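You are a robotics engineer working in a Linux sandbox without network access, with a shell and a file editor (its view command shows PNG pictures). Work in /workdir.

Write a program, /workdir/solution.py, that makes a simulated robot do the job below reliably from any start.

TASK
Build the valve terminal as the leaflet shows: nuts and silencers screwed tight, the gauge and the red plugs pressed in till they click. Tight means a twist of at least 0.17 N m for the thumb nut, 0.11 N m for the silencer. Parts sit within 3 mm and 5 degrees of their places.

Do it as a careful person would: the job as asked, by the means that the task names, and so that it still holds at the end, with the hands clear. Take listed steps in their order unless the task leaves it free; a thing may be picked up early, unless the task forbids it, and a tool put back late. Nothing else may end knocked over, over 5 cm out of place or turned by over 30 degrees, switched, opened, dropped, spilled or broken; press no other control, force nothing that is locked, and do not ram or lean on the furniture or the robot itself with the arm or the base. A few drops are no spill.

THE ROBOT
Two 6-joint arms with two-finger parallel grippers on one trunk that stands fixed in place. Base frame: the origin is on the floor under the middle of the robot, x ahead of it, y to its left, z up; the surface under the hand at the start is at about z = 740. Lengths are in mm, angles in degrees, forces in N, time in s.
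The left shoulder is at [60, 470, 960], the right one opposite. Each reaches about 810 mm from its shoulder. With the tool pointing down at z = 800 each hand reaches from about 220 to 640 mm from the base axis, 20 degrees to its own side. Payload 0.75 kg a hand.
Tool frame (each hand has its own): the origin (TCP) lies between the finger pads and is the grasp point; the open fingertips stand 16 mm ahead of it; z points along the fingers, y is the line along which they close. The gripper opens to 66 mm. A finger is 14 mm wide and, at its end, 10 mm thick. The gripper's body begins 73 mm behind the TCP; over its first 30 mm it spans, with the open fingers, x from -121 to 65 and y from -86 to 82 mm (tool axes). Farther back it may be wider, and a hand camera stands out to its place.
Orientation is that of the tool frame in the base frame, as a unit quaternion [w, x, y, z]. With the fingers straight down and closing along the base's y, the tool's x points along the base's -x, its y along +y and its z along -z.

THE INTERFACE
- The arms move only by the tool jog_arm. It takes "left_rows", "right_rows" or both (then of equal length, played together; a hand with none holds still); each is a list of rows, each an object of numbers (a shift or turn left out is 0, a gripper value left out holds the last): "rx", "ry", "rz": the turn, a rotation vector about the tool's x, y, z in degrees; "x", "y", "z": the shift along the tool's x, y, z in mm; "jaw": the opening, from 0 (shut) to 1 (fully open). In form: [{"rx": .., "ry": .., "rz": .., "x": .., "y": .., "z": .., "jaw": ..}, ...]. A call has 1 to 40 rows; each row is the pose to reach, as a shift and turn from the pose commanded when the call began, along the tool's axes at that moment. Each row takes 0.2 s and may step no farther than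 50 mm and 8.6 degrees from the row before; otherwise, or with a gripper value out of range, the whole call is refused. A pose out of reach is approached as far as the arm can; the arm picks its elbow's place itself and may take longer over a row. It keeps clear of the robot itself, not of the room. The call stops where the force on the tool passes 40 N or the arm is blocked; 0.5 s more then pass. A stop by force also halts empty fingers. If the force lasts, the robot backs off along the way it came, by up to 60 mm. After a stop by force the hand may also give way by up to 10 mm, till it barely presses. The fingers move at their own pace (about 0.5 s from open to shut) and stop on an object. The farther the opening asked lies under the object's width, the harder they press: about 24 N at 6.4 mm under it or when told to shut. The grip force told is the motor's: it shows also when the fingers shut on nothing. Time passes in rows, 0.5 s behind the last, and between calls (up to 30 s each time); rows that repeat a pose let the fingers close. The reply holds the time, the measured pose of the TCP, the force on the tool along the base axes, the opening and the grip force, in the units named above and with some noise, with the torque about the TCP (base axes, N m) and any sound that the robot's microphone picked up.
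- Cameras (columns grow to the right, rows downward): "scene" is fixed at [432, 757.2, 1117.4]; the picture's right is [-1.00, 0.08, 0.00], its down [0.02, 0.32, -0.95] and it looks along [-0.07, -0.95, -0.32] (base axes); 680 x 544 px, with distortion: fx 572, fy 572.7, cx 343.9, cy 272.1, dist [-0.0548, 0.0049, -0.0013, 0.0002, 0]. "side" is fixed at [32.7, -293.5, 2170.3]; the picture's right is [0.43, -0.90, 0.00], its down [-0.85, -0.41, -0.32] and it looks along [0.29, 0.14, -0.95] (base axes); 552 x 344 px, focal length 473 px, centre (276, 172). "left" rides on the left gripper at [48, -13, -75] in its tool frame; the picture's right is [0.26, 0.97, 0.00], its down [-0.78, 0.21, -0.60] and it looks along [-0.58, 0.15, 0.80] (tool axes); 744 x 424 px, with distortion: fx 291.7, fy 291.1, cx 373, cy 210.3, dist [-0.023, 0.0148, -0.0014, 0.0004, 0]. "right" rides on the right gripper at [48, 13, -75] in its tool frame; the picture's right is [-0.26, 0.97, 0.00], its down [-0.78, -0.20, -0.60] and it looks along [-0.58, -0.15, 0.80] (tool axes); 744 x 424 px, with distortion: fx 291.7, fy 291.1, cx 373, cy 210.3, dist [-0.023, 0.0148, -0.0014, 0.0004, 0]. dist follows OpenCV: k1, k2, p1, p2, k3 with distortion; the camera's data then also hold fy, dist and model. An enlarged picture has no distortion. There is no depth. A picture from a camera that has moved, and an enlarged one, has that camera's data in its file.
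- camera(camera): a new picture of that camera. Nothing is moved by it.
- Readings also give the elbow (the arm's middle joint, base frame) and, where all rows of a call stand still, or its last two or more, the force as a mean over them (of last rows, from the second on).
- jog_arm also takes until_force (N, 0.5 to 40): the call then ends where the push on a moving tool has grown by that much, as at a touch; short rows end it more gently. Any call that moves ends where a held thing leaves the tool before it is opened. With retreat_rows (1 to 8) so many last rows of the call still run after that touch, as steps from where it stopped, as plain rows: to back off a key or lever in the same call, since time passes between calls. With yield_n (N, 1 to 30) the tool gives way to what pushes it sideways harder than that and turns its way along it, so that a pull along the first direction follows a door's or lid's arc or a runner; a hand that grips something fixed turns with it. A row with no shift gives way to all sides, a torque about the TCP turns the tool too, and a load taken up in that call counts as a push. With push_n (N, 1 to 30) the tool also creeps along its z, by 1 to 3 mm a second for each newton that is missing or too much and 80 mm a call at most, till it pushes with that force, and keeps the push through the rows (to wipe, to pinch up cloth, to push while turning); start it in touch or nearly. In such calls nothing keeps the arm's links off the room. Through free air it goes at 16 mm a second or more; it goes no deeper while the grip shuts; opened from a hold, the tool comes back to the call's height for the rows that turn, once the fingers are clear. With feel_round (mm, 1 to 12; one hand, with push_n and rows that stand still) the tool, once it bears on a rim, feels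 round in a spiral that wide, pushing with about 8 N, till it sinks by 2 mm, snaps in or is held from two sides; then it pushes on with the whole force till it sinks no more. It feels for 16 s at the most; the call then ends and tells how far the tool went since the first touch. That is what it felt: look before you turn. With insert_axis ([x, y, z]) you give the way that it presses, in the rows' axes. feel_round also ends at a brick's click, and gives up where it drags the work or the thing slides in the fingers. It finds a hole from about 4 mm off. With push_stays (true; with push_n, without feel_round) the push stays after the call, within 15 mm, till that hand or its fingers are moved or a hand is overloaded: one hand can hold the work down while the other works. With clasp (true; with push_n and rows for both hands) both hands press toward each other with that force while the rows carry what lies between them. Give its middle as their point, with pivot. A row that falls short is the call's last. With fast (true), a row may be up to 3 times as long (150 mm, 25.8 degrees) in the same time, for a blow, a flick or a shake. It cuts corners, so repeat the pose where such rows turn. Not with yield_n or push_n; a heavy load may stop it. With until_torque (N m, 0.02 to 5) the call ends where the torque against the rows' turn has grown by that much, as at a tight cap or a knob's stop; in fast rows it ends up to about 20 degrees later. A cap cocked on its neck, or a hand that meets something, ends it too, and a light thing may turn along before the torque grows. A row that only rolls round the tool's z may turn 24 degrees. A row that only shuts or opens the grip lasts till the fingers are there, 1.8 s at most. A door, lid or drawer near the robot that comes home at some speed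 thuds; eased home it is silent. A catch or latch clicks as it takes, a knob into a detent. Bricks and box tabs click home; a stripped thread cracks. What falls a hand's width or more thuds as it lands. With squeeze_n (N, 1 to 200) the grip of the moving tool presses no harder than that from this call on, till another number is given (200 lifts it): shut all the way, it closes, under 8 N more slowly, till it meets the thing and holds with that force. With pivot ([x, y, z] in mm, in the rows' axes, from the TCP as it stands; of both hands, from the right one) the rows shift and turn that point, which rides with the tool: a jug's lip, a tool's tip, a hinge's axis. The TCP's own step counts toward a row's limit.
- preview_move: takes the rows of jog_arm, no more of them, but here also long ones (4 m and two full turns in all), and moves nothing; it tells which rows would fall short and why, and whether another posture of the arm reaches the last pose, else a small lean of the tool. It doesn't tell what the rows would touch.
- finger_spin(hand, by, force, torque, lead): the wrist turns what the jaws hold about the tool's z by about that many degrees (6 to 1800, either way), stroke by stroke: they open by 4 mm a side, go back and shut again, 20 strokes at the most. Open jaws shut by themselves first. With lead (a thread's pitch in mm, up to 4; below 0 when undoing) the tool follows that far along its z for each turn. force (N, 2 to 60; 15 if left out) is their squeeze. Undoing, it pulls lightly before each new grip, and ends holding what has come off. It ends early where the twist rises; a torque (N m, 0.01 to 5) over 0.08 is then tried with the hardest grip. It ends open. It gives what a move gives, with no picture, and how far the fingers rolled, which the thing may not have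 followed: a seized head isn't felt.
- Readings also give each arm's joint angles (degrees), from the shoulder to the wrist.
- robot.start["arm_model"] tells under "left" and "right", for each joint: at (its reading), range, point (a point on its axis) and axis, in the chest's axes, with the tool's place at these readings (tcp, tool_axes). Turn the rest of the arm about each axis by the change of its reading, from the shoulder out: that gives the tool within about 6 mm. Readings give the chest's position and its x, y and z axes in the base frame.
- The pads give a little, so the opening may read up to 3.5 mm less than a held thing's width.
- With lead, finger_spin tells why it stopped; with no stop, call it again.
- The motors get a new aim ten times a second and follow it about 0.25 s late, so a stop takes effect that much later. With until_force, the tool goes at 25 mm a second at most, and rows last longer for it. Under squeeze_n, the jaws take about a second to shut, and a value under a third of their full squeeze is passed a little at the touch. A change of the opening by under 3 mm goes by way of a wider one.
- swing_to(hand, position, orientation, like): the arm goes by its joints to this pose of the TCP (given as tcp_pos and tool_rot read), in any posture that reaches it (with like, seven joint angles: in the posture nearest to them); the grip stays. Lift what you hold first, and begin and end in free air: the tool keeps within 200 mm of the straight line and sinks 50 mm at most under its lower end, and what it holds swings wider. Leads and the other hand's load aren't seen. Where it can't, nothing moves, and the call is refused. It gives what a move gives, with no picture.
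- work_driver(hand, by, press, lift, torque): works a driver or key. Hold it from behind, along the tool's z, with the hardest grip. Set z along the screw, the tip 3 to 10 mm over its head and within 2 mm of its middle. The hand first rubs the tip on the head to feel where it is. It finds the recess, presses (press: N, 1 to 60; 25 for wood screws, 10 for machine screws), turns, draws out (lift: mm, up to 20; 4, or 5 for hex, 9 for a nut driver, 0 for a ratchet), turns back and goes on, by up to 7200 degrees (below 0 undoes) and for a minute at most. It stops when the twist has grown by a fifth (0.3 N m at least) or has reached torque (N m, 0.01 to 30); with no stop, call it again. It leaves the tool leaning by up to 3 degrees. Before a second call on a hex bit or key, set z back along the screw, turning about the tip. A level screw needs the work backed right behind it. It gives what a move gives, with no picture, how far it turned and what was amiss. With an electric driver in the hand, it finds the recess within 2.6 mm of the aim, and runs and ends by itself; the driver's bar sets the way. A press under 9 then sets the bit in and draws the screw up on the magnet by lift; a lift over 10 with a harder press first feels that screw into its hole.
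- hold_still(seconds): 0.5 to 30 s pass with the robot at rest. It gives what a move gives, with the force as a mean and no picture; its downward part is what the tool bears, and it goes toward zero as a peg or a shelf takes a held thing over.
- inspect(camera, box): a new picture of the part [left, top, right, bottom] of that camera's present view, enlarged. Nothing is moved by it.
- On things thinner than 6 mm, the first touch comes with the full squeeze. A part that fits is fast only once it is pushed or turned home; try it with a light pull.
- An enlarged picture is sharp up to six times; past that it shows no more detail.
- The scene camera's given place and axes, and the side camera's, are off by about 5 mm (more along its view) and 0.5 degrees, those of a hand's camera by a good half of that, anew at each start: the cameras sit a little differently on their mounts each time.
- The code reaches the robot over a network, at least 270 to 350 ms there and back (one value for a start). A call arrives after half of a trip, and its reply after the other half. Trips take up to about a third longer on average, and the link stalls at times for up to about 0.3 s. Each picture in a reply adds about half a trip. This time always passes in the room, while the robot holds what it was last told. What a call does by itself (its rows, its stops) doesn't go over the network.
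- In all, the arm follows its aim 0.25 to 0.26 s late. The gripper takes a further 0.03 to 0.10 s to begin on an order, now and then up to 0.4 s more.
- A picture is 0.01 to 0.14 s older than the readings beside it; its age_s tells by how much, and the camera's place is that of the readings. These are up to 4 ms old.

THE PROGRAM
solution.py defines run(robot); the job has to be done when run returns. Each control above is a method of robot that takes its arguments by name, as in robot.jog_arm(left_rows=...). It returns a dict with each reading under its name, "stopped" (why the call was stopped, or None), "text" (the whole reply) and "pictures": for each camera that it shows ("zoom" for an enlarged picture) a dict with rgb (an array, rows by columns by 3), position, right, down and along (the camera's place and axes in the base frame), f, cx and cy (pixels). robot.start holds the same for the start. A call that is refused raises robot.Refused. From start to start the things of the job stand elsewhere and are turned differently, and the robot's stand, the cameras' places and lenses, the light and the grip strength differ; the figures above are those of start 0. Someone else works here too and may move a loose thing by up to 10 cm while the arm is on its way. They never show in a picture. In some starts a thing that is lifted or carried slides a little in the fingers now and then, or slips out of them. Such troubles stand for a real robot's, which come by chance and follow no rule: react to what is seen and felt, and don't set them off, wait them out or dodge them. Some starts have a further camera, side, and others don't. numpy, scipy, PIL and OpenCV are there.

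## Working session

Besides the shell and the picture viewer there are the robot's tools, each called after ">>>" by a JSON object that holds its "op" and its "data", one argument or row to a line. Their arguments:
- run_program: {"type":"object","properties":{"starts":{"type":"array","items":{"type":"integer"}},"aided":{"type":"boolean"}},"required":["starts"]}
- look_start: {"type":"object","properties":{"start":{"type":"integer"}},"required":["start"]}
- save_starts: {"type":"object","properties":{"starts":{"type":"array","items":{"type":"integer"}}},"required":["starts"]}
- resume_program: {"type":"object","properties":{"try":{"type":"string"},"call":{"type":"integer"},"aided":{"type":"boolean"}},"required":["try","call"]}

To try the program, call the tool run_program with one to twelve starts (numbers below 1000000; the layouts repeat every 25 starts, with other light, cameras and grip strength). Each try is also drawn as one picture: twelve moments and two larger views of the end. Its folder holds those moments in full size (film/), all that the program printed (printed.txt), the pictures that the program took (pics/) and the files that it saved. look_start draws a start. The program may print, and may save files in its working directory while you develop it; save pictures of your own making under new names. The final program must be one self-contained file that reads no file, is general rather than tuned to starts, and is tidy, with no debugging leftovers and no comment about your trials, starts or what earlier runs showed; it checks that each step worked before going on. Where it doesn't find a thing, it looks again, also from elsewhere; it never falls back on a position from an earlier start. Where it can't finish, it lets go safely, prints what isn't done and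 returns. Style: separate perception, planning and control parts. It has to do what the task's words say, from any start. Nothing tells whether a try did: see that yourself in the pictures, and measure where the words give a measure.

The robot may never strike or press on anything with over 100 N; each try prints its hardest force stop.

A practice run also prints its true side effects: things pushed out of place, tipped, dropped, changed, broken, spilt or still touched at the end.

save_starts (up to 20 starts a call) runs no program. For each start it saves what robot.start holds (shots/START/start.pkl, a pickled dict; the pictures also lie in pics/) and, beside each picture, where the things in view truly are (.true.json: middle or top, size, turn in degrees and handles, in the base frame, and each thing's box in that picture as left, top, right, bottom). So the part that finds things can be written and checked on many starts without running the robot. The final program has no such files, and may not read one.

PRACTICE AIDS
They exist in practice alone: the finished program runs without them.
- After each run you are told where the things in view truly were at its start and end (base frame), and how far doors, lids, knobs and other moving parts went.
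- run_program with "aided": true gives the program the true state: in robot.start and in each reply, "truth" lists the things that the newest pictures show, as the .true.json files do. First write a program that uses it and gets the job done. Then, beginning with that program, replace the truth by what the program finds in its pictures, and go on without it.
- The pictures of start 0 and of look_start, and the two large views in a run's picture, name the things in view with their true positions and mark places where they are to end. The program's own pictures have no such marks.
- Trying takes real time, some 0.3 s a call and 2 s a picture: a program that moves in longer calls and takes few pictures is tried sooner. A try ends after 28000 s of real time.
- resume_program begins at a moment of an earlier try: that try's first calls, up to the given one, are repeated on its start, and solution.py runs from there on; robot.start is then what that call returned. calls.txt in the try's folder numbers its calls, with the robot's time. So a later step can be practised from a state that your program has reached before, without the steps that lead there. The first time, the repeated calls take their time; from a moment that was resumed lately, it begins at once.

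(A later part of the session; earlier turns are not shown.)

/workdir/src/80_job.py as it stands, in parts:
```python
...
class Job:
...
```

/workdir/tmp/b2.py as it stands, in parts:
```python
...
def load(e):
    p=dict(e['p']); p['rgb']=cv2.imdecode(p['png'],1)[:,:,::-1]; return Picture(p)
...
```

>>> {"op": "run_program", "data": {
  "starts": [0]
}}

```text
start 0: the program ran to its end; ended at 593 s after 311 calls; force stops 0; side effects: none; picture: runs/020_start0/film.png
truly, at the start (base frame, mm): solenoid valve middle [500.0, 168.0, 763.0], turned -135.0 degrees; solenoid valve middle [631.0, 228.0, 763.0], turned 145.0 degrees; blanking block middle [592.0, 78.0, 757.0], turned -179.0 degrees; solenoid valve middle [353.0, 120.0, 763.0], turned 177.0 degrees; solenoid valve middle [286.0, 188.0, 763.0], turned 26.0 degrees; clamp bar middle [512.0, -22.0, 745.0], turned -102.0 degrees; thumb nut middle [567.0, -186.0, 749.0], turned -127.0 degrees; silencer middle [462.0, -319.0, 762.0], turned -109.0 degrees; blanking plug middle [425.0, -581.0, 754.0], turned -32.0 degrees; thumb nut middle [491.0, -255.0, 749.0], turned -67.0 degrees; silencer middle [576.0, -253.0, 762.0], turned -167.0 degrees; blanking plug middle [290.0, -478.0, 754.0], turned -148.0 degrees; pressure gauge middle [464.0, -177.0, 757.0], turned 143.0 degrees
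truly, at the end (base frame, mm): solenoid valve middle [374.0, -116.0, 799.0], turned -91.0 degrees; solenoid valve middle [374.0, -60.0, 799.0], turned -91.0 degrees; blanking block middle [592.0, 78.0, 757.0], turned -179.0 degrees; solenoid valve middle [374.0, -32.0, 799.0], turned -90.0 degrees; solenoid valve middle [345.0, 100.0, 767.0], turned -114.0 degrees; clamp bar middle [512.0, -22.0, 745.0], turned -102.0 degrees; thumb nut middle [567.0, -186.0, 749.0], turned -127.0 degrees; silencer middle [462.0, -319.0, 762.0], turned -109.0 degrees; blanking plug middle [425.0, -581.0, 754.0], turned -32.0 degrees; thumb nut middle [491.0, -255.0, 749.0], turned -67.0 degrees; silencer middle [576.0, -253.0, 762.0], turned -167.0 degrees; blanking plug middle [290.0, -478.0, 754.0], turned -148.0 degrees; pressure gauge middle [464.0, -177.0, 757.0], turned 143.0 degrees; light sensor middle [554.0, 452.0, 770.0], turned -90.0 degrees; reflector middle [609.0, 452.0, 773.0], turned -90.0 degrees; side guide middle [637.0, 526.0, 749.0], turned 0.0 degrees
Trouble: the right arm was stopped: stopped in row 1 (right hand): the held thing left the tool; the commanded pose is now the measured one.
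Stopped: the orange valve could not be put on place 5.
Not done: the orange valve on place 5.
```

```bash
cd /workdir && cat tmp/planall.txt; grep -v "steer\|match" runs/020_start0/notes.txt | cut -c1-220 | head -150
```

```text
377 175
0 27s 
1 26s gre 10 R22/42~-10r>22/94 R15/115>15/62 | bla 13 R45/50~-30>45/84 R7/109>7/62 | cla 13 L30/42~40>30/66
2 33s cla 19 L52/51~30r>52/75 L22/102>22/58 | thu 8 R29/55>29/44 L0/101>0/59 | red 10 R0/109>0/99 R37/69>52/83 R0/100>0/66
3 31s 
4 25s cla 10 L45/53>45/75 L15/106>15/61
5 22s 
6 35s ora 10 R15/36~30>15/115 R0/102>0/71 | cla 13 R37/42~-20>37/82 R7/121>7/64
7 28s 
8 33s sil 9 R0/101>0/100 R45/85>44/56 R0/99>0/121
9 25s 
10 40s cla 11 R29/41r>29/86 | red 12 R14/122>14/115 R45/89>44/69 R0/101>0/66
11 40s ora 10 L45/51>45/85 R29/40>29/94 | cla 12 R29/43~-40>29/86
377 175
12 35s cla 12 L29/44~10r>29/48 | gau 8 R0/91>0/98 R37/80>52/80 R0/99>0/109
13 31s cla 12 R37/46~-20r>37/67 R0/99>0/71 | thu 8 R0/38>0/33 | red 14 R14/41>14/43 R45/75>44/69 R0/91>0/85
14 24s gre 11 L45/46>45/89 L22/110>22/64 | ora 13 R45/41~10r>45/83 R0/102>0/70
15 28s cla 13 L29/44~40>29/78
16 36s ora 13 L37/46~-10r>37/89 R37/52>37/76 R0/100>0/71 | sil 9 R7/66>7/98 R45/75>44/69 R0/100>0/103
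17 31s cla 15 R37/43~-30r>37/81 R7/114>7/64
18 26s 
19 34s blu 8 L22/53>22/95 L29/73>29/53 | cla 11 R22/42~-40>22/79
20 31s cla 13 R29/38~-20>29/85
21 28s 
22 32s 
23 40s ora 8 L15/42>15/117 R29/40>29/94 | cla 21 L52/47~40>52/67 L22/88>22/58
24 30s 
[4 10] fit manifold 0.92 1115 [ 0.42 -0.31 -0.9  -1.68  0.09 -0.24]
[4 10] fit manifold 0.93 1160 [ 0.05 -0.   -0.03 -0.02 -0.17 -0.02]
[6 16] fit manifold 0.98 1047 [-0.45 -1.79  0.82  0.32  0.22 -0.32]
[6 16] fit manifold 0.98 1044 [-0.03 -0.07  0.14  0.03  0.13 -0.02]
[8 22] fit manifold 0.99 925 [ 3.45  0.71  0.26 -0.08  0.28  0.02]
[8 22] fit manifold 0.98 929 [ 0.01  0.01  0.06 -0.    0.06 -0.  ]
[10 28] fit manifold 0.87 1066 [-0.55 -1.27 -0.16 -0.01  0.18  0.06]
[10 28] fit manifold 0.85 1058 [-0.07 -0.06  0.08 -0.02  0.05  0.  ]
[12 34] fit manifold 0.99 969 [-0.12  0.1   0.03 -0.06 -0.09 -0.  ]
[15 48] fit manifold 0.99 1074 [ 0.01 -0.23 -1.01 -0.47  1.15 -0.19]
[15 48] fit manifold 0.99 1076 [ 0.01  0.   -0.01 -0.01 -0.02 -0.  ]
[17 53] fit manifold 0.99 974 [ 1.73  1.24  0.12  0.02  0.2  -0.01]
[17 53] fit manifold 0.99 973 [-0.    0.02 -0.    0.    0.12 -0.01]
[19 58] fit manifold 0.99 1020 [ 0.9  -0.06 -0.17  0.35  0.16 -0.01]
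[19 58] fit manifold 0.99 1024 [ 0.03 -0.02 -0.14  0.16  0.04  0.01]
[21 65] fit manifold 0.88 1039 [-0.96 -0.44  0.4  -0.19  0.16 -0.16]
[23 71] fit manifold 1.0 991 [-0.27 -0.08 -0.3  -0.1   0.2  -0.07]
[23 71] calibration [[  3.2    0.72  -0.36  -6.2   -3.73  -0.71]
 [ -1.7    0.33   3.15  -0.02   0.04   0.06]
 [  0.44   0.09  -0.15  -0.91   0.22  -0.36]
 [ -3.85  -0.84   1.65   0.06   0.04   0.09]
 [-26.89 -28.4   -0.15  -0.     0.    -0.4 ]]
[42 120] leaflet [ 778.68 -148.98  739.85] -11.0 0.79
[46 157] fit blue valve 0.83 956 [ 0.54 -1.35 -0.71  0.09 -0.13 -1.16]
[46 157] seen blue valve [ 0.54 -1.35 -0.71  0.09 -0.13 -1.16] -0.93
[46 157] pick left 1.59 [ -0.     2.87  32.72 119.27 119.27 -15.7 ] 54 66.0 [361.68 118.54 772.58] [-0.26  0.01 -0.97]
[51 165] arrive [-0.38  0.8  -0.95 -0.05  0.26 -0.06] [ 0.11 -0.06 -0.14 -0.19  0.    0.27] [ 0.26  0.19 -0.24 -0.44  0.25  0.52]
[57 172] gripped 53.3 54 [ 0.84  0.16  0.41 -0.59 -0.01 -0.2 ]
[62 179] fit blue valve 0.9 927 [ 0.15 -2.16  0.94  0.07 -0.64 -0.64]
[62 179] held [ 2.36  0.14  0.35  0.45 -0.07 -0.79]
[67 188] fit manifold 0.86 966 [ 0.73 -0.15 -0.25 -0.03  0.31 -0.01]
[67 188] fit blue valve 0.86 1033 [-0.22 -0.37 -0.92  0.16  0.03  0.14]
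[67 188] held [ 0.21  0.21 -0.99  0.01 -0.16  0.14]
[69 193] arrive [ 0.32 -1.22  2.65 -0.14 -0.09  0.37] [-0.08  0.14  0.23  0.12 -0.12 -0.53] [ 0.19  0.33 -0.   -0.32  0.14 -0.  ]
[71 193] fit manifold 0.84 928 [ 0.09  0.02 -0.06 -0.04  0.07  0.03]
[71 193] fit blue valve 0.87 1007 [ 0.01 -0.09 -0.14  0.06 -0.07 -0.01]
[71 193] held [ 0.08  0.03 -0.16  0.07 -0.06 -0.03]
[82 205] fit manifold 0.8 939 [ 0.28  0.01 -0.42 -0.03  0.16  0.  ]
[82 205] fit blue valve 0.86 1023 [ 0.24  0.05  0.24  0.27 -0.35 -0.34]
[82 205] held [ 0.17 -0.08  0.23  0.25 -0.27 -0.42]
[82 205] offset [ 0.65 -1.17  0.03 -0.55 -0.45 -0.57]
[89 216] fit manifold 0.85 1297 [ 0.06 -0.15 -0.12 -0.03  0.03  0.02]
[89 216] fit blue valve 0.9 921 [ 0.46  0.03 -0.59  0.3  -0.55  0.03]
[89 216] check blue valve [ 0.46  0.03 -0.59  0.3  -0.55  0.03]
[89 216] DONE blue valve
[93 225] fit green valve 0.82 924 [ 4.25  1.28 -2.36 -0.17 -0.44  2.34]
[93 225] seen green valve [ 4.25  1.28 -2.36 -0.17 -0.44  2.34] -2.74
[93 225] pick left 5.02 [  -0.     -2.53   28.1  -114.93  114.93   22.86] 54 66.0 [636.48 227.6  767.95] [ 0.3  -0.23 -0.92]
[98 233] arrive [-0.61 -0.13 -0.92  0.03 -0.23 -0.18] [-0.05  0.16 -0.55 -0.01  0.57  0.23] [ 0.14  0.49 -0.55 -0.33  0.71  0.23]
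[104 240] gripped 53.6 54 [ 3.8  -1.11  1.37  0.58  0.32 -0.32]
[109 247] fit green valve 0.86 1107 [ 0.07  2.58  0.19 -1.07 -0.55  0.13]
[109 247] held [ 2.95 -0.15 -0.85 -0.46 -1.07  0.33]
[114 258] fit green valve 0.88 797 [ 0.03  0.08 -0.13  0.56 -0.26 -0.01]
[114 258] held [-0.24 -0.08 -0.13 -0.24  0.56  0.09]
[119 267] arrive [ 0.08  0.33 -0.24  0.35 -0.   -0.16] [-0.06 -0.19  0.21  0.14 -0.32  0.11] [-0.21  0.3  -0.34  0.39  0.39 -0.14]
[121 269] set down 0.68
[130 291] fit green valve 0.86 944 [-2.98 -1.13 -1.45 -0.1  -0.11  1.02]
[130 291] seen green valve [-2.98 -1.13 -1.45 -0.1  -0.11  1.02] -1.11
[130 291] pick right 1.54 [  -0.     -1.71   28.38 -119.27  119.27   15.7 ] 54 66.0 [304.35 110.95 768.91] [ 0.14  0.22 -0.97]
[135 300] arrive [ 0.75  0.35  1.86  0.12 -0.17  0.09] [ 0.03  0.12  0.09  0.09 -0.04  0.11] [ 0.18  0.37 -0.01 -0.16  0.21 -0.14]
[140 306] gripped 53.6 54 [ 1.88 -0.5   0.11 -0.23  0.24  0.22]
[145 312] fit green valve 0.83 1161 [ 0.14 -1.25  0.44 -0.4  -0.55  1.03]
[145 312] held [-0.9  -0.08  0.72 -0.27 -0.4   1.14]
[149 320] fit manifold 0.95 1228 [-0.82  0.47  0.19 -0.01 -0.03 -0.04]
[149 320] fit green valve 0.78 1079 [ 0.22 -0.58  0.32 -0.42  0.04  0.23]
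[149 320] held [-0.28  0.25  0.42  0.09 -0.43  0.21]
[151 325] arrive [-0.69 -0.42 -0.92 -0.11  0.38 -0.18] [ 0.05 -0.14  0.08 -0.18 -0.27 -0.1 ] [ 0.23  0.23  0.07 -0.35 -0.05  0.15]
[158 330] fit manifold 0.91 1034 [-0.2   0.15  0.19  0.   -0.05 -0.06]
[158 330] fit green valve 0.8 962 [ 0.11  0.08  0.12  0.31 -0.09 -0.42]
[158 330] held [-0.02  0.05  0.12 -0.19  0.31 -0.38]
[168 342] fit manifold 0.83 888 [ 0.21 -0.14 -0.08 -0.03 -0.05 -0.  ]
[168 342] fit green valve 0.79 1075 [ 0.05  0.08  0.03  0.08 -0.18  0.  ]
[168 342] held [ 0.04 -0.03  0.02 -0.17  0.09  0.05]
[168 342] offset [ 0.66  0.95  0.04  0.85 -0.5  -0.06]
[175 353] fit manifold 0.92 1101 [-0.1   0.26  0.06 -0.07  0.06  0.01]
[175 353] fit green valve 0.92 1051 [ 0.17 -0.65  0.63 -0.38 -0.47 -0.41]
[175 353] check green valve [ 0.17 -0.65  0.63 -0.38 -0.47 -0.41]
[175 353] DONE green valve
[179 368] fit blue valve 0.8 1006 [ 1.01 -2.17 -1.   -0.    0.16  0.03]
[179 368] seen blue valve [ 1.01 -2.17 -1.   -0.    0.16  0.03] -1.22
[179 368] pick left 4.16 [ -0.86   0.    28.54   0.   172.5    0.  ] 22 38.0 [505.42 167.13 768.4 ] [ 0.09 -0.09 -0.99]
[184 376] arrive [ 0.88  0.3   0.06 -0.05 -0.12  0.16] [ 0.06 -0.02  0.04  0.04  0.12 -0.11] [ 0.2   0.28 -0.31 -0.28  0.5  -0.25]
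[190 383] gripped 21.5 22 [ 1.13 -0.13  0.11  0.45 -0.11 -0.75]
[195 389] fit blue valve 0.76 1215 [ 2.31  0.2  -0.12  0.69 -0.62 -1.29]
[195 389] held [ 1.97  0.05 -0.43  0.52  0.62 -1.36]
[198 394] fit blue valve 0.77 1230 [ 0.16  0.15 -0.01  0.1  -0.36  0.06]
[198 394] held [-0.02 -0.09 -0.04  0.1   0.36  0.04]
[203 404] arrive [-0.    0.67 -0.67  0.2   0.27  0.04] [ 0.11 -0.16  0.17 -0.23 -0.31  0.25] [-0.1   0.13 -0.14  0.16  0.19 -0.  ]
[205 406] set down 0.42
[214 427] fit blue valve 0.86 947 [-3.58 -2.22 -1.66 -0.03 -0.26  1.04]
[214 427] seen blue valve [-3.58 -2.22 -1.66 -0.03 -0.26  1.04] -1.92
[214 427] pick right 1.57 [  -0.     -1.71   28.38 -119.27  119.27   15.7 ] 54 66.0 [305.97 109.83 768.6 ] [ 0.14  0.22 -0.97]
[219 436] arrive [ 0.4   0.62  2.23  0.34 -0.12 -0.  ] [ 0.02  0.3  -0.22 -0.01  0.28  0.  ] [ 0.25  0.54 -0.16 -0.35  0.23 -0.14]
[226 444] gripped 53.3 54 [ 0.57 -0.09  0.08 -0.85 -0.32  0.48]
[231 450] fit blue valve 0.82 1192 [ 0.54 -2.28  1.81 -0.67 -0.98  1.48]
[231 450] held [-1.45  0.1   2.26 -0.56 -0.67  1.68]
[235 460] fit manifold 0.88 820 [ 0.56  0.07  0.05 -0.   -0.01 -0.  ]
[235 460] fit blue valve 0.86 1067 [ 0.04 -0.27 -0.18 -0.42 -0.11 -0.03]
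[235 460] held [-0.12 -0.   -0.16 -0.12 -0.42 -0.01]
[237 464] arrive [-0.07 -0.23 -2.   -0.13  0.25 -0.23] [ 0.03 -0.31  0.12 -0.04 -0.04 -0.19] [ 0.28  0.23 -0.04 -0.4   0.19 -0.04]
[241 466] fit manifold 0.88 759 [ 0.43  0.11  0.25 -0.02 -0.02 -0.  ]
[241 466] fit blue valve 0.86 1032 [ 0.03  0.16 -0.1   0.23 -0.11 -0.21]
[241 466] held [ 0.02 -0.03 -0.12 -0.16  0.23 -0.17]
[251 477] fit manifold 0.81 703 [ 0.45 -0.15  0.29 -0.06 -0.05  0.02]
[251 477] fit blue valve 0.82 1131 [ 0.03 -0.01 -0.13 -0.07 -0.14 -0.04]
[251 477] held [-0.01 -0.04 -0.13 -0.15 -0.07 -0.  ]
[251 477] offset [ 0.96  1.09 -0.34  0.68 -0.37  0.41]
[258 489] fit manifold 0.86 992 [ 0.31  0.29  0.13 -0.01  0.    0.02]
[258 489] fit blue valve 0.92 1033 [ 0.11 -0.53  0.44 -0.81 -0.24 -0.82]
[258 489] check blue valve [ 0.11 -0.53  0.44 -0.81 -0.24 -0.82]
[258 489] DONE blue valve
[262 502] fit orange valve 0.66 1139 [-0.75 -2.63 -0.44  0.25 -0.16  7.36]
[262 502] fit orange valve 0.74 1129 [ 1.29 -3.15  0.63 -1.48 -3.7   8.59]
[262 502] seen orange valve [ 1.29 -3.15  0.63 -1.48 -3.7   8.59] -1.53
[262 502] pick left 4.14 [ -0.     0.    28.6  127.28 127.28  -0.  ] 54 66.0 [290.27 187.71 768.46] [ 0.  0. -1.]
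[267 511] arrive [-0.52  0.34 -1.35  0.29  0.18  0.16] [-0.05 -0.27  0.09  0.06 -0.16 -0.25] [ 0.15 -0.14 -0.05 -0.22  0.03 -0.26]
[274 519] gripped 54.7 54 [ 0.66  0.3   0.14  0.48  0.35 -1.17]
[279 526] fit orange valve 0.76 1157 [-0.12 -2.58  1.92 -0.67 -0.79 -0.48]
[279 526] held [ 2.27  0.46  1.88  0.79  0.67 -0.48]
[282 533] fit orange valve 0.83 1148 [ 0.1   0.01 -0.05  0.01 -0.33  0.36]
[282 533] held [-0.01  0.07 -0.05  0.32 -0.    0.37]
[287 543] arrive [ 0.32 -0.69  1.7  -0.25 -0.42  0.  ] [-0.13  0.36 -0.25  0.29  0.33 -0.33] [ 0.02  0.22 -0.29  0.06  0.36 -0.59]
[289 545] set down 0.14
[298 566] fit orange valve 0.87 942 [-1.94 -1.58 -1.61  0.06 -0.25  0.51]
[298 566] seen orange valve [-1.94 -1.58 -1.61  0.06 -0.25  0.51] -2.2
[298 566] pick right 1.59 [  -0.     -2.87   32.72 -119.27  119.27   15.7 ] 54 66.0 [289.15 108.29 772.57] [ 0.13  0.21 -0.97]
[303 575] arrive [ 0.31  0.75  2.47  0.04 -0.21  0.27] [-0.04  0.06  0.34  0.13 -0.28  0.22] [ 0.25  0.29  0.29 -0.27 -0.09  0.08]
[308 581] gripped 53.4 54 [ 0.96 -0.01 -0.61 -0.34  0.28  0.27]
[310 585] TEXT jog_arm stopped in row 1 (right hand): the held thing left the tool; the commanded pose is now the measured one
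[310 585] TROUBLE the right arm was stopped: stopped in row 1 (right hand): the held thing left the tool; the commanded pose is now the measured one
```

View /workdir/runs/020_start0/film.png

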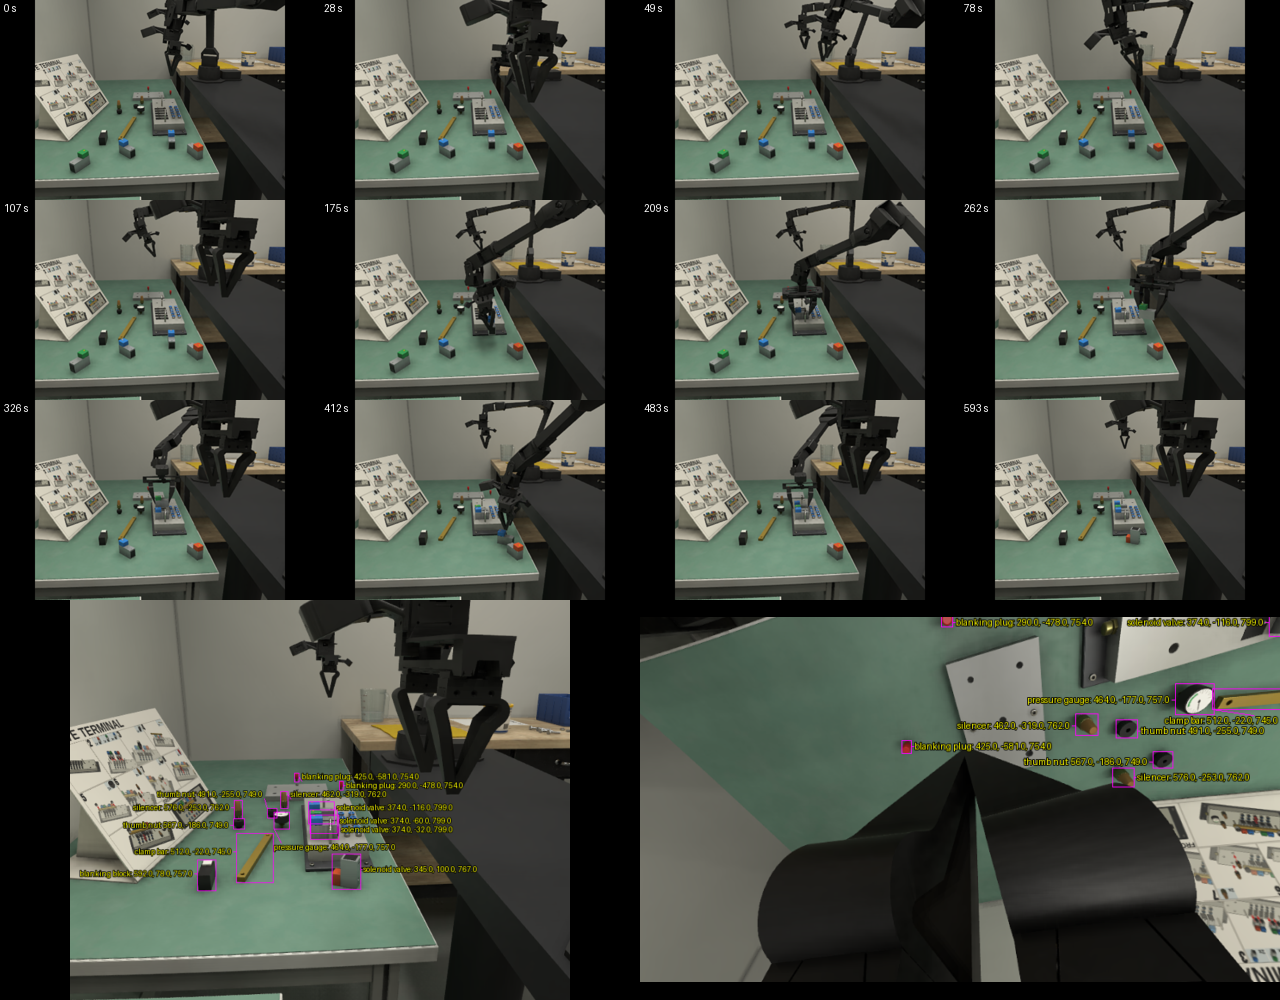

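```bash
cd /workdir
cat > exp/cfg.py <<'E'
DEV_STOP = False
Job.ATTEMPTS = 2
REPLAY = ('020_start0', 310)
E
./mk exp/cfg.py; sed -n 308,313p runs/020_start0/calls.txt | cut -c1-150
cat > nt <<'E'
#!/bin/bash
# nt RUN from to [pattern to drop]
awk -v a=$2 -v b=$3 '{n=substr($1,2)+0; if ($1 ~ /^\[[0-9]+$/) on=(n>=a && n<=b); if (on) print}' /workdir/runs/$1*/notes.txt | grep -v -E "${4:-steer|match|arrive|fit|held}" | sed 's/  */ /g; s/\[ /[/g; s/ \]/]/g' | cut -c1-230
E
chmod +x nt
```

```text
308 581.2 s jog_arm
309 584.2 s jog_arm
310 585.3 s jog_arm
311 592.5 s jog_arm
```

>>> {"op": "resume_program", "data": {
  "try": "020_start0",
  "call": 310
}}

```text
start 0: the program ran to its end; ended at 681 s after 27 calls; force stops 0; side effects: none; picture: runs/021_start0/film.png
truly, at the start (base frame, mm): solenoid valve middle [500.0, 168.0, 763.0], turned -135.0 degrees; solenoid valve middle [631.0, 228.0, 763.0], turned 145.0 degrees; blanking block middle [592.0, 78.0, 757.0], turned -179.0 degrees; solenoid valve middle [353.0, 120.0, 763.0], turned 177.0 degrees; solenoid valve middle [286.0, 188.0, 763.0], turned 26.0 degrees; clamp bar middle [512.0, -22.0, 745.0], turned -102.0 degrees; thumb nut middle [567.0, -186.0, 749.0], turned -127.0 degrees; silencer middle [462.0, -319.0, 762.0], turned -109.0 degrees; blanking plug middle [425.0, -581.0, 754.0], turned -32.0 degrees; thumb nut middle [491.0, -255.0, 749.0], turned -67.0 degrees; silencer middle [576.0, -253.0, 762.0], turned -167.0 degrees; blanking plug middle [290.0, -478.0, 754.0], turned -148.0 degrees; pressure gauge middle [464.0, -177.0, 757.0], turned 143.0 degrees
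truly, at the end (base frame, mm): solenoid valve middle [374.0, -116.0, 799.0], turned -90.0 degrees; solenoid valve middle [374.0, -60.0, 799.0], turned -90.0 degrees; blanking block middle [592.0, 78.0, 757.0], turned -179.0 degrees; solenoid valve middle [374.0, -32.0, 799.0], turned -90.0 degrees; solenoid valve middle [339.0, 72.0, 767.0], turned -126.0 degrees; clamp bar middle [512.0, -22.0, 745.0], turned -102.0 degrees; thumb nut middle [567.0, -186.0, 749.0], turned -127.0 degrees; silencer middle [462.0, -319.0, 762.0], turned -109.0 degrees; blanking plug middle [425.0, -581.0, 754.0], turned -32.0 degrees; thumb nut middle [491.0, -255.0, 749.0], turned -67.0 degrees; silencer middle [576.0, -253.0, 762.0], turned -167.0 degrees; blanking plug middle [290.0, -478.0, 754.0], turned -148.0 degrees; pressure gauge middle [464.0, -177.0, 757.0], turned 143.0 degrees; light sensor middle [554.0, 452.0, 770.0], turned -90.0 degrees; reflector middle [609.0, 452.0, 773.0], turned -90.0 degrees; side guide middle [637.0, 526.0, 749.0], turned 0.0 degrees
Trouble: the right arm was stopped: stopped in row 1 (right hand): the held thing left the tool; the commanded pose is now the measured one.
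Trouble: the orange valve is not where it was.
Stopped: the orange valve could not be put on place 5.
  ~~~~~~~~~^^^^^^^^^^^^^^^^^^^^^^^^^^^
  File "solution.py", line 1530, in play
    stopped = self.jog(rows)
  File "solution.py", line 1511, in jog
    reply = self.robot.jog_arm(**{self.hand + "_rows": rows}, **options)
  File "solution.py", line 2022, in call
    try: r = getattr(s.robot, name)(**kw)
             ~~~~~~~~~~~~~~~~~~~~~~^^^^^^
    return self._answer()
           ~~~~~~~~~~~~^^
Refused: row 10 steps farther than a row can; nothing moved
```

```bash
cd /workdir && ./nt 021 310 400 "steer|arrive" | head -40; ./py - <<'E'
import pickle,numpy as np
np.set_printoptions(precision=1,suppress=True,linewidth=200)
L=pickle.load(open('runs/021_start0/log.pkl','rb'))
for i in range(len(L)-5,len(L)):
    n,k,r=L[i]
    if isinstance(r,str): print(i,n,r); print(np.array([[x[c] for c in ('x','y','z','rx','ry','rz')] for x in list(k.values())[0]])[:13])
    else: print(i,n,list(k)[:1],r.get('right_tcp_pos'),r.get('right_joint angles'),r.get('left_joint angles'))
E
```

```text
[310 585] TEXT jog_arm stopped in row 1 (right hand): the held thing left the tool; the commanded pose is now the measured one
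[310 585] TROUBLE the right arm was stopped: stopped in row 1 (right hand): the held thing left the tool; the commanded pose is now the measured one
[321 642] TEXT jog_arm right hand out of reach, approached as far as the arm can: row 1 (row 1: joint 5 at its end (1 is at the shoulder); short by 18.0 mm and 1.0 degrees)
[323 644] TEXT jog_arm right hand out of reach, approached as far as the arm can: row 1 (row 1: the arm is stretched; short by 23.0 mm and 5.0 degrees)
[325 646] TEXT jog_arm right hand out of reach, approached as far as the arm can: row 1 (row 1: the arm is stretched; short by 44.0 mm and 2.0 degrees)
[327 648] TEXT jog_arm right hand out of reach, approached as far as the arm can: row 1 (row 1: the arm is stretched; short by 31.0 mm and 5.0 degrees)
[329 650] TEXT jog_arm right hand out of reach, approached as far as the arm can: row 1 (row 1: the arm is stretched; short by 32.0 mm and 5.0 degrees)
[331 653] leaflet [776.28 -149.86 739.73] -10.78 0.83
[331 653] match orange valve [337.25 62.32 750.73] [0. 1. 0.] 45.0 2703.85 0.44 0.37
[331 653] match clamp bar [513.76 -23.74 744.76] [0. 0. 1.] 168.0 7184.7 0.76 0.84
[331 653] match blanking block [596.81 77.08 756.43] [0. 0. 1.] -87.5 4593.2 0.85 0.75
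[331 653] match gauge [464.76 -177.43 757.16] [0. 0. 1.] 0.0 2403.68 0.76 0.78
[331 653] match silencer [576.45 -255. 762.23] [0. 0. 1.] 0.0 710.41 0.74 0.72
[331 653] match red plug [290.44 -483.2 753.23] [0. 0. 1.] 0.0 584.46 0.75 0.73
[331 653] match thumb nut [466.26 -785.5 748.91] [0. 0. 1.] 0.0 1636.99 0.98 0.98
[331 653] match thumb nut [566.68 -188.8 748.91] [0. 0. 1.] 0.0 1390.5 0.78 0.79
[332 668] TEXT jog_arm right hand out of reach, approached as far as the arm can: row 4 (row 4: the arm is stretched; short by 14.0 mm and 0.0 degrees)
[335 673] fit orange valve 0.1 806 [6.06 -0.62 -5.26 0.02 0.04 -0.02]
[335 673] fit orange valve 0.11 895 [7.6 -1.76 -4.73 0.2 -1.41 -2.27]
[335 673] TROUBLE the orange valve is not where it was
[337 680] REFUSED jog_arm row 10 steps farther than a row can; nothing moved
[337 680] Traceback (most recent call last):
 File "solution.py", line 2035, in dev_run
 try: job(rec)
 ~~~^^^^^
 File "solution.py", line 1978, in job
 hand.park()
 ~~~~~~~~~^^
 File "solution.py", line 1693, in park
 self.move_to(self.PARKING[self.name])
 ~~~~~~~~~~~~^^^^^^^^^^^^^^^^^^^^^^^^^
 File "solution.py", line 1688, in move_to
 arm.travel(route(terrain, arm.linkage, arm.joints + offsets, arm.joints_for(tool) + offsets, points),
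 ~~~~~~~~~~^^^^^^^^^^^^^^^^^^^^^^^^^^^^^^^^^^^^^^^^^^^^^^^^^^^^^^^^^^^^^^^^^^^^^^^^^^^^^^^^^^^^^^^^^^^
 tool, opening)
 ^^^^^^^^^^^^^^
 File "solution.py", line 1569, in travel
 self.follow(self.joints_for(tools[1:]), opening)
 ~~~~~~~~~~~^^^^^^^^^^^^^^^^^^^^^^^^^^^^^^^^^^^^^
 File "solution.py", line 1557, in follow
333 jog_arm ['left_rows'] [199.2, 42.9, 1053.5] [71.6, 48.7, 0.0, 13.9, 9.7, 117.2, 74.5] [54.7, 26.2, 0.0, 102.2, 1.7, 40.8, 16.6]
334 camera ['camera'] None None None
335 inspect ['camera'] None None None
336 jog_arm ['left_rows'] [198.7, 43.5, 1053.6] [71.6, 48.9, 0.0, 13.6, 9.7, 117.3, 74.5] [7.7, -16.1, 0.0, 112.3, 6.0, 87.6, 10.8]
337 jog_arm row 10 steps farther than a row can; nothing moved
[[-25.7  30.2 -13.7  -0.9   0.1   0.2]
 [-47.4  65.1 -25.5  -1.8   0.4   0.3]
 [-64.1 104.  -35.3  -2.6   0.8   0.3]
 [-75.2 146.3 -43.3  -3.4   1.4   0.3]
 [-80.1 190.9 -49.3  -4.1   2.1   0.2]
 [-78.3 237.  -53.5  -4.6   2.9   0.1]
 [-69.6 283.4 -56.   -5.1   3.8  -0.1]
 [-53.8 329.1 -56.7  -5.4   4.8  -0.3]
 [-31.1 372.8 -55.8  -5.5   5.8  -0.6]
 [ -1.7 413.6 -53.4  -5.5   6.8  -1. ]
 [ 33.8 450.3 -49.4  -5.3   7.8  -1.4]
 [ 74.7 481.9 -44.   -5.    8.8  -1.8]
 [120.4 507.6 -37.3  -4.5   9.7  -2.3]]
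```

```bash
cd /workdir && ./py - <<'E'
import pickle,numpy as np
np.set_printoptions(precision=1,suppress=True,linewidth=200)
L=pickle.load(open('runs/021_start0/log.pkl','rb'))
for i in list(range(308,314))+[319,321]:
    n,k,r=L[i]
    rows=list(k.values())[0]
    print(i,n,list(k)[:1],len(rows),r.get('right_tcp_pos'),r.get('right_joint angles'),r.get('time'))
    if isinstance(rows,list): print('   ',np.array([[x.get(c,0) for c in ('x','y','z','rx','ry','rz')] for x in rows])[[0,-1]].tolist().__repr__()[:0], np.array([[x.get(c,0) for c in ('x','y','z','rx','ry','rz')] for x in rows])[[0,-1]].ravel())
E
cat runs/021_start0/calls.txt | sed -n '1,3p;309,314p'
```

```text
308 jog_arm ['right_rows'] 2 [289.7, 107.7, 771.1] [68.7, 59.0, 0.0, 50.2, -1.5, 56.1, 10.9] 581.2
     [0. 0. 0. 0. 0. 0. 0. 0. 0. 0. 0. 0.]
309 jog_arm ['right_rows'] 8 [290.1, 106.9, 826.0] [68.6, 54.8, 0.0, 47.6, -1.2, 63.5, 10.7] 584.2
     [-12.3   1.1 -25.4  -0.4  -1.6   0.5 -26.9   2.6 -78.4  -0.6  -2.2   0.6]
310 jog_arm ['right_rows'] 3 [290.0, 106.3, 828.9] [68.6, 54.6, 0.0, 47.4, -1.2, 64.1, 10.8] 585.3
     [ -7.9   3.7 -29.    0.3  -0.1  -0.7 -14.7   4.4 -58.3   0.3  -0.1  -0.7]
311 jog_arm ['right_rows'] 31 [333.3, -477.4, 1095.8] [-3.3, -17.6, 0.0, 101.6, 2.4, 93.4, -2.6] 615.4
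     [  -6.2  -14.3  -18.9    0.3   -1.     1.1  411.8 -331.8 -329.7    8.9    8.9   59.2]
312 jog_arm ['left_rows'] 20 [332.4, -477.6, 1095.3] [-3.4, -17.7, 0.0, 101.8, 2.4, 93.5, -2.6] 620.4
     [  -9.6  -14.2   -1.5    0.2    1.7   -0.1  -15.3 -256.9   38.9   -3.6   23.1    0.8]
313 camera ['camera'] 4 None None None
319 jog_arm ['right_rows'] 29 [245.1, 3.2, 1078.0] [64.9, 42.7, 0.0, 20.6, 10.9, 118.7, 69.8] 639.4
     [-11.3   8.3 -30.1  -0.9  -0.3  -0.4  91.8 477.8  29.1  -0.2  13.2  -0.8]
321 jog_arm ['right_rows'] 27 [245.1, 2.5, 1081.4] [64.9, 44.3, 0.0, 16.7, 11.0, 120.9, 70.2] 641.5
     [   0.6    1.   -21.2   -0.6   -0.6   -0.8 -148.3 -227.7  -43.7   10.9   -2.6  -58.3]
1 2.2 s swing_to
2 4.3 s swing_to
3 10.5 s jog_arm
309 576.9 s jog_arm
310 578.3 s jog_arm
311 615.4 s jog_arm
312 620.4 s jog_arm
313 620.7 s camera
314 623.0 s jog_arm
```

```bash
cd /workdir && cat tmp/show.py; ./py tmp/show.py 021_start0 320 331 right
```

```text
import sys,pickle,numpy as np
L=pickle.load(open(f'runs/{sys.argv[1]}/log.pkl','rb')); h=sys.argv[4] if len(sys.argv)>4 else 'right'
for n in range(int(sys.argv[2]),min(len(L),int(sys.argv[3])+1)):
    name,kw,r=L[n]
    if isinstance(r,str): print(n,name,r); continue
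    if name in('camera','inspect'): continue
    rows=kw.get(h+'_rows',[])
    print(n,name,len(rows),{k:round(v,1) for k,v in (rows[-1] if rows else {}).items()},{k:v for k,v in kw.items() if 'rows' not in k and name!='swing_to'},'\n    ',r['time'],r[h+'_tcp_pos'],'F',r[h+'_force'],r[h+'_wrist_torque'],'w',r[h+'_gripper_width'],r[h+'_joint angles'],[k for k in r if not k.startswith(('left','right','chest','time','text','stopped','pictures','truth'))])
321 jog_arm 27 {'x': -148.3, 'y': -227.7, 'z': -43.7, 'rx': 10.9, 'ry': -2.6, 'rz': -58.3} {} 
     641.5 [245.1, 2.5, 1081.4] F [-6.9, -13.6, -6.0] [0.26, -0.19, -0.08] w 65.5 [64.9, 44.3, 0.0, 16.7, 11.0, 120.9, 70.2] []
323 jog_arm 38 {'x': 62.9, 'y': -38.2, 'z': 9.7, 'rx': -14.7, 'ry': 9.1, 'rz': 58.3} {} 
     643.6 [245.3, 3.0, 1081.9] F [-4.3, -9.0, -2.3] [0.28, -0.18, -0.09] w 65.5 [64.9, 45.4, 0.0, 14.5, 11.1, 122.0, 70.3] []
325 jog_arm 39 {'x': -1.0, 'y': -75.1, 'z': -0.1, 'rx': 20.5, 'ry': -0.3, 'rz': -56.4} {} 
     645.6 [245.4, 3.2, 1081.8] F [-4.0, -7.4, -2.3] [0.23, -0.17, -0.05] w 65.5 [64.9, 45.5, 0.0, 14.3, 11.1, 122.0, 70.3] []
327 jog_arm 32 {'x': -48.4, 'y': -86.0, 'z': -17.6, 'rx': 0.2, 'ry': 0.1, 'rz': -0.1} {} 
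     647.6 [245.5, 3.2, 1081.3] F [-3.4, -8.1, -2.1] [0.29, -0.16, -0.09] w 65.5 [64.9, 45.7, 0.0, 14.0, 11.2, 122.2, 70.4] []
329 jog_arm 40 {'x': 81.3, 'y': 45.3, 'z': -2.6, 'rx': -16.0, 'ry': -2.5, 'rz': 58.8} {} 
     649.9 [246.0, 3.0, 1081.4] F [0.5, 0.8, 2.6] [-0.25, 0.19, 0.11] w 65.5 [64.9, 45.6, 0.0, 14.2, 11.0, 122.1, 70.4] []
330 jog_arm 9 {'x': 57.7, 'y': -107.3, 'z': 49.3, 'rx': -1.3, 'ry': 4.3, 'rz': -1.2} {} 
     652.6 [183.6, -101.5, 1028.9] F [9.1, 15.3, 4.9] [-0.29, 0.07, 0.05] w 65.5 [64.7, 8.1, 0.0, 86.8, 13.2, 89.3, 63.5] []
```

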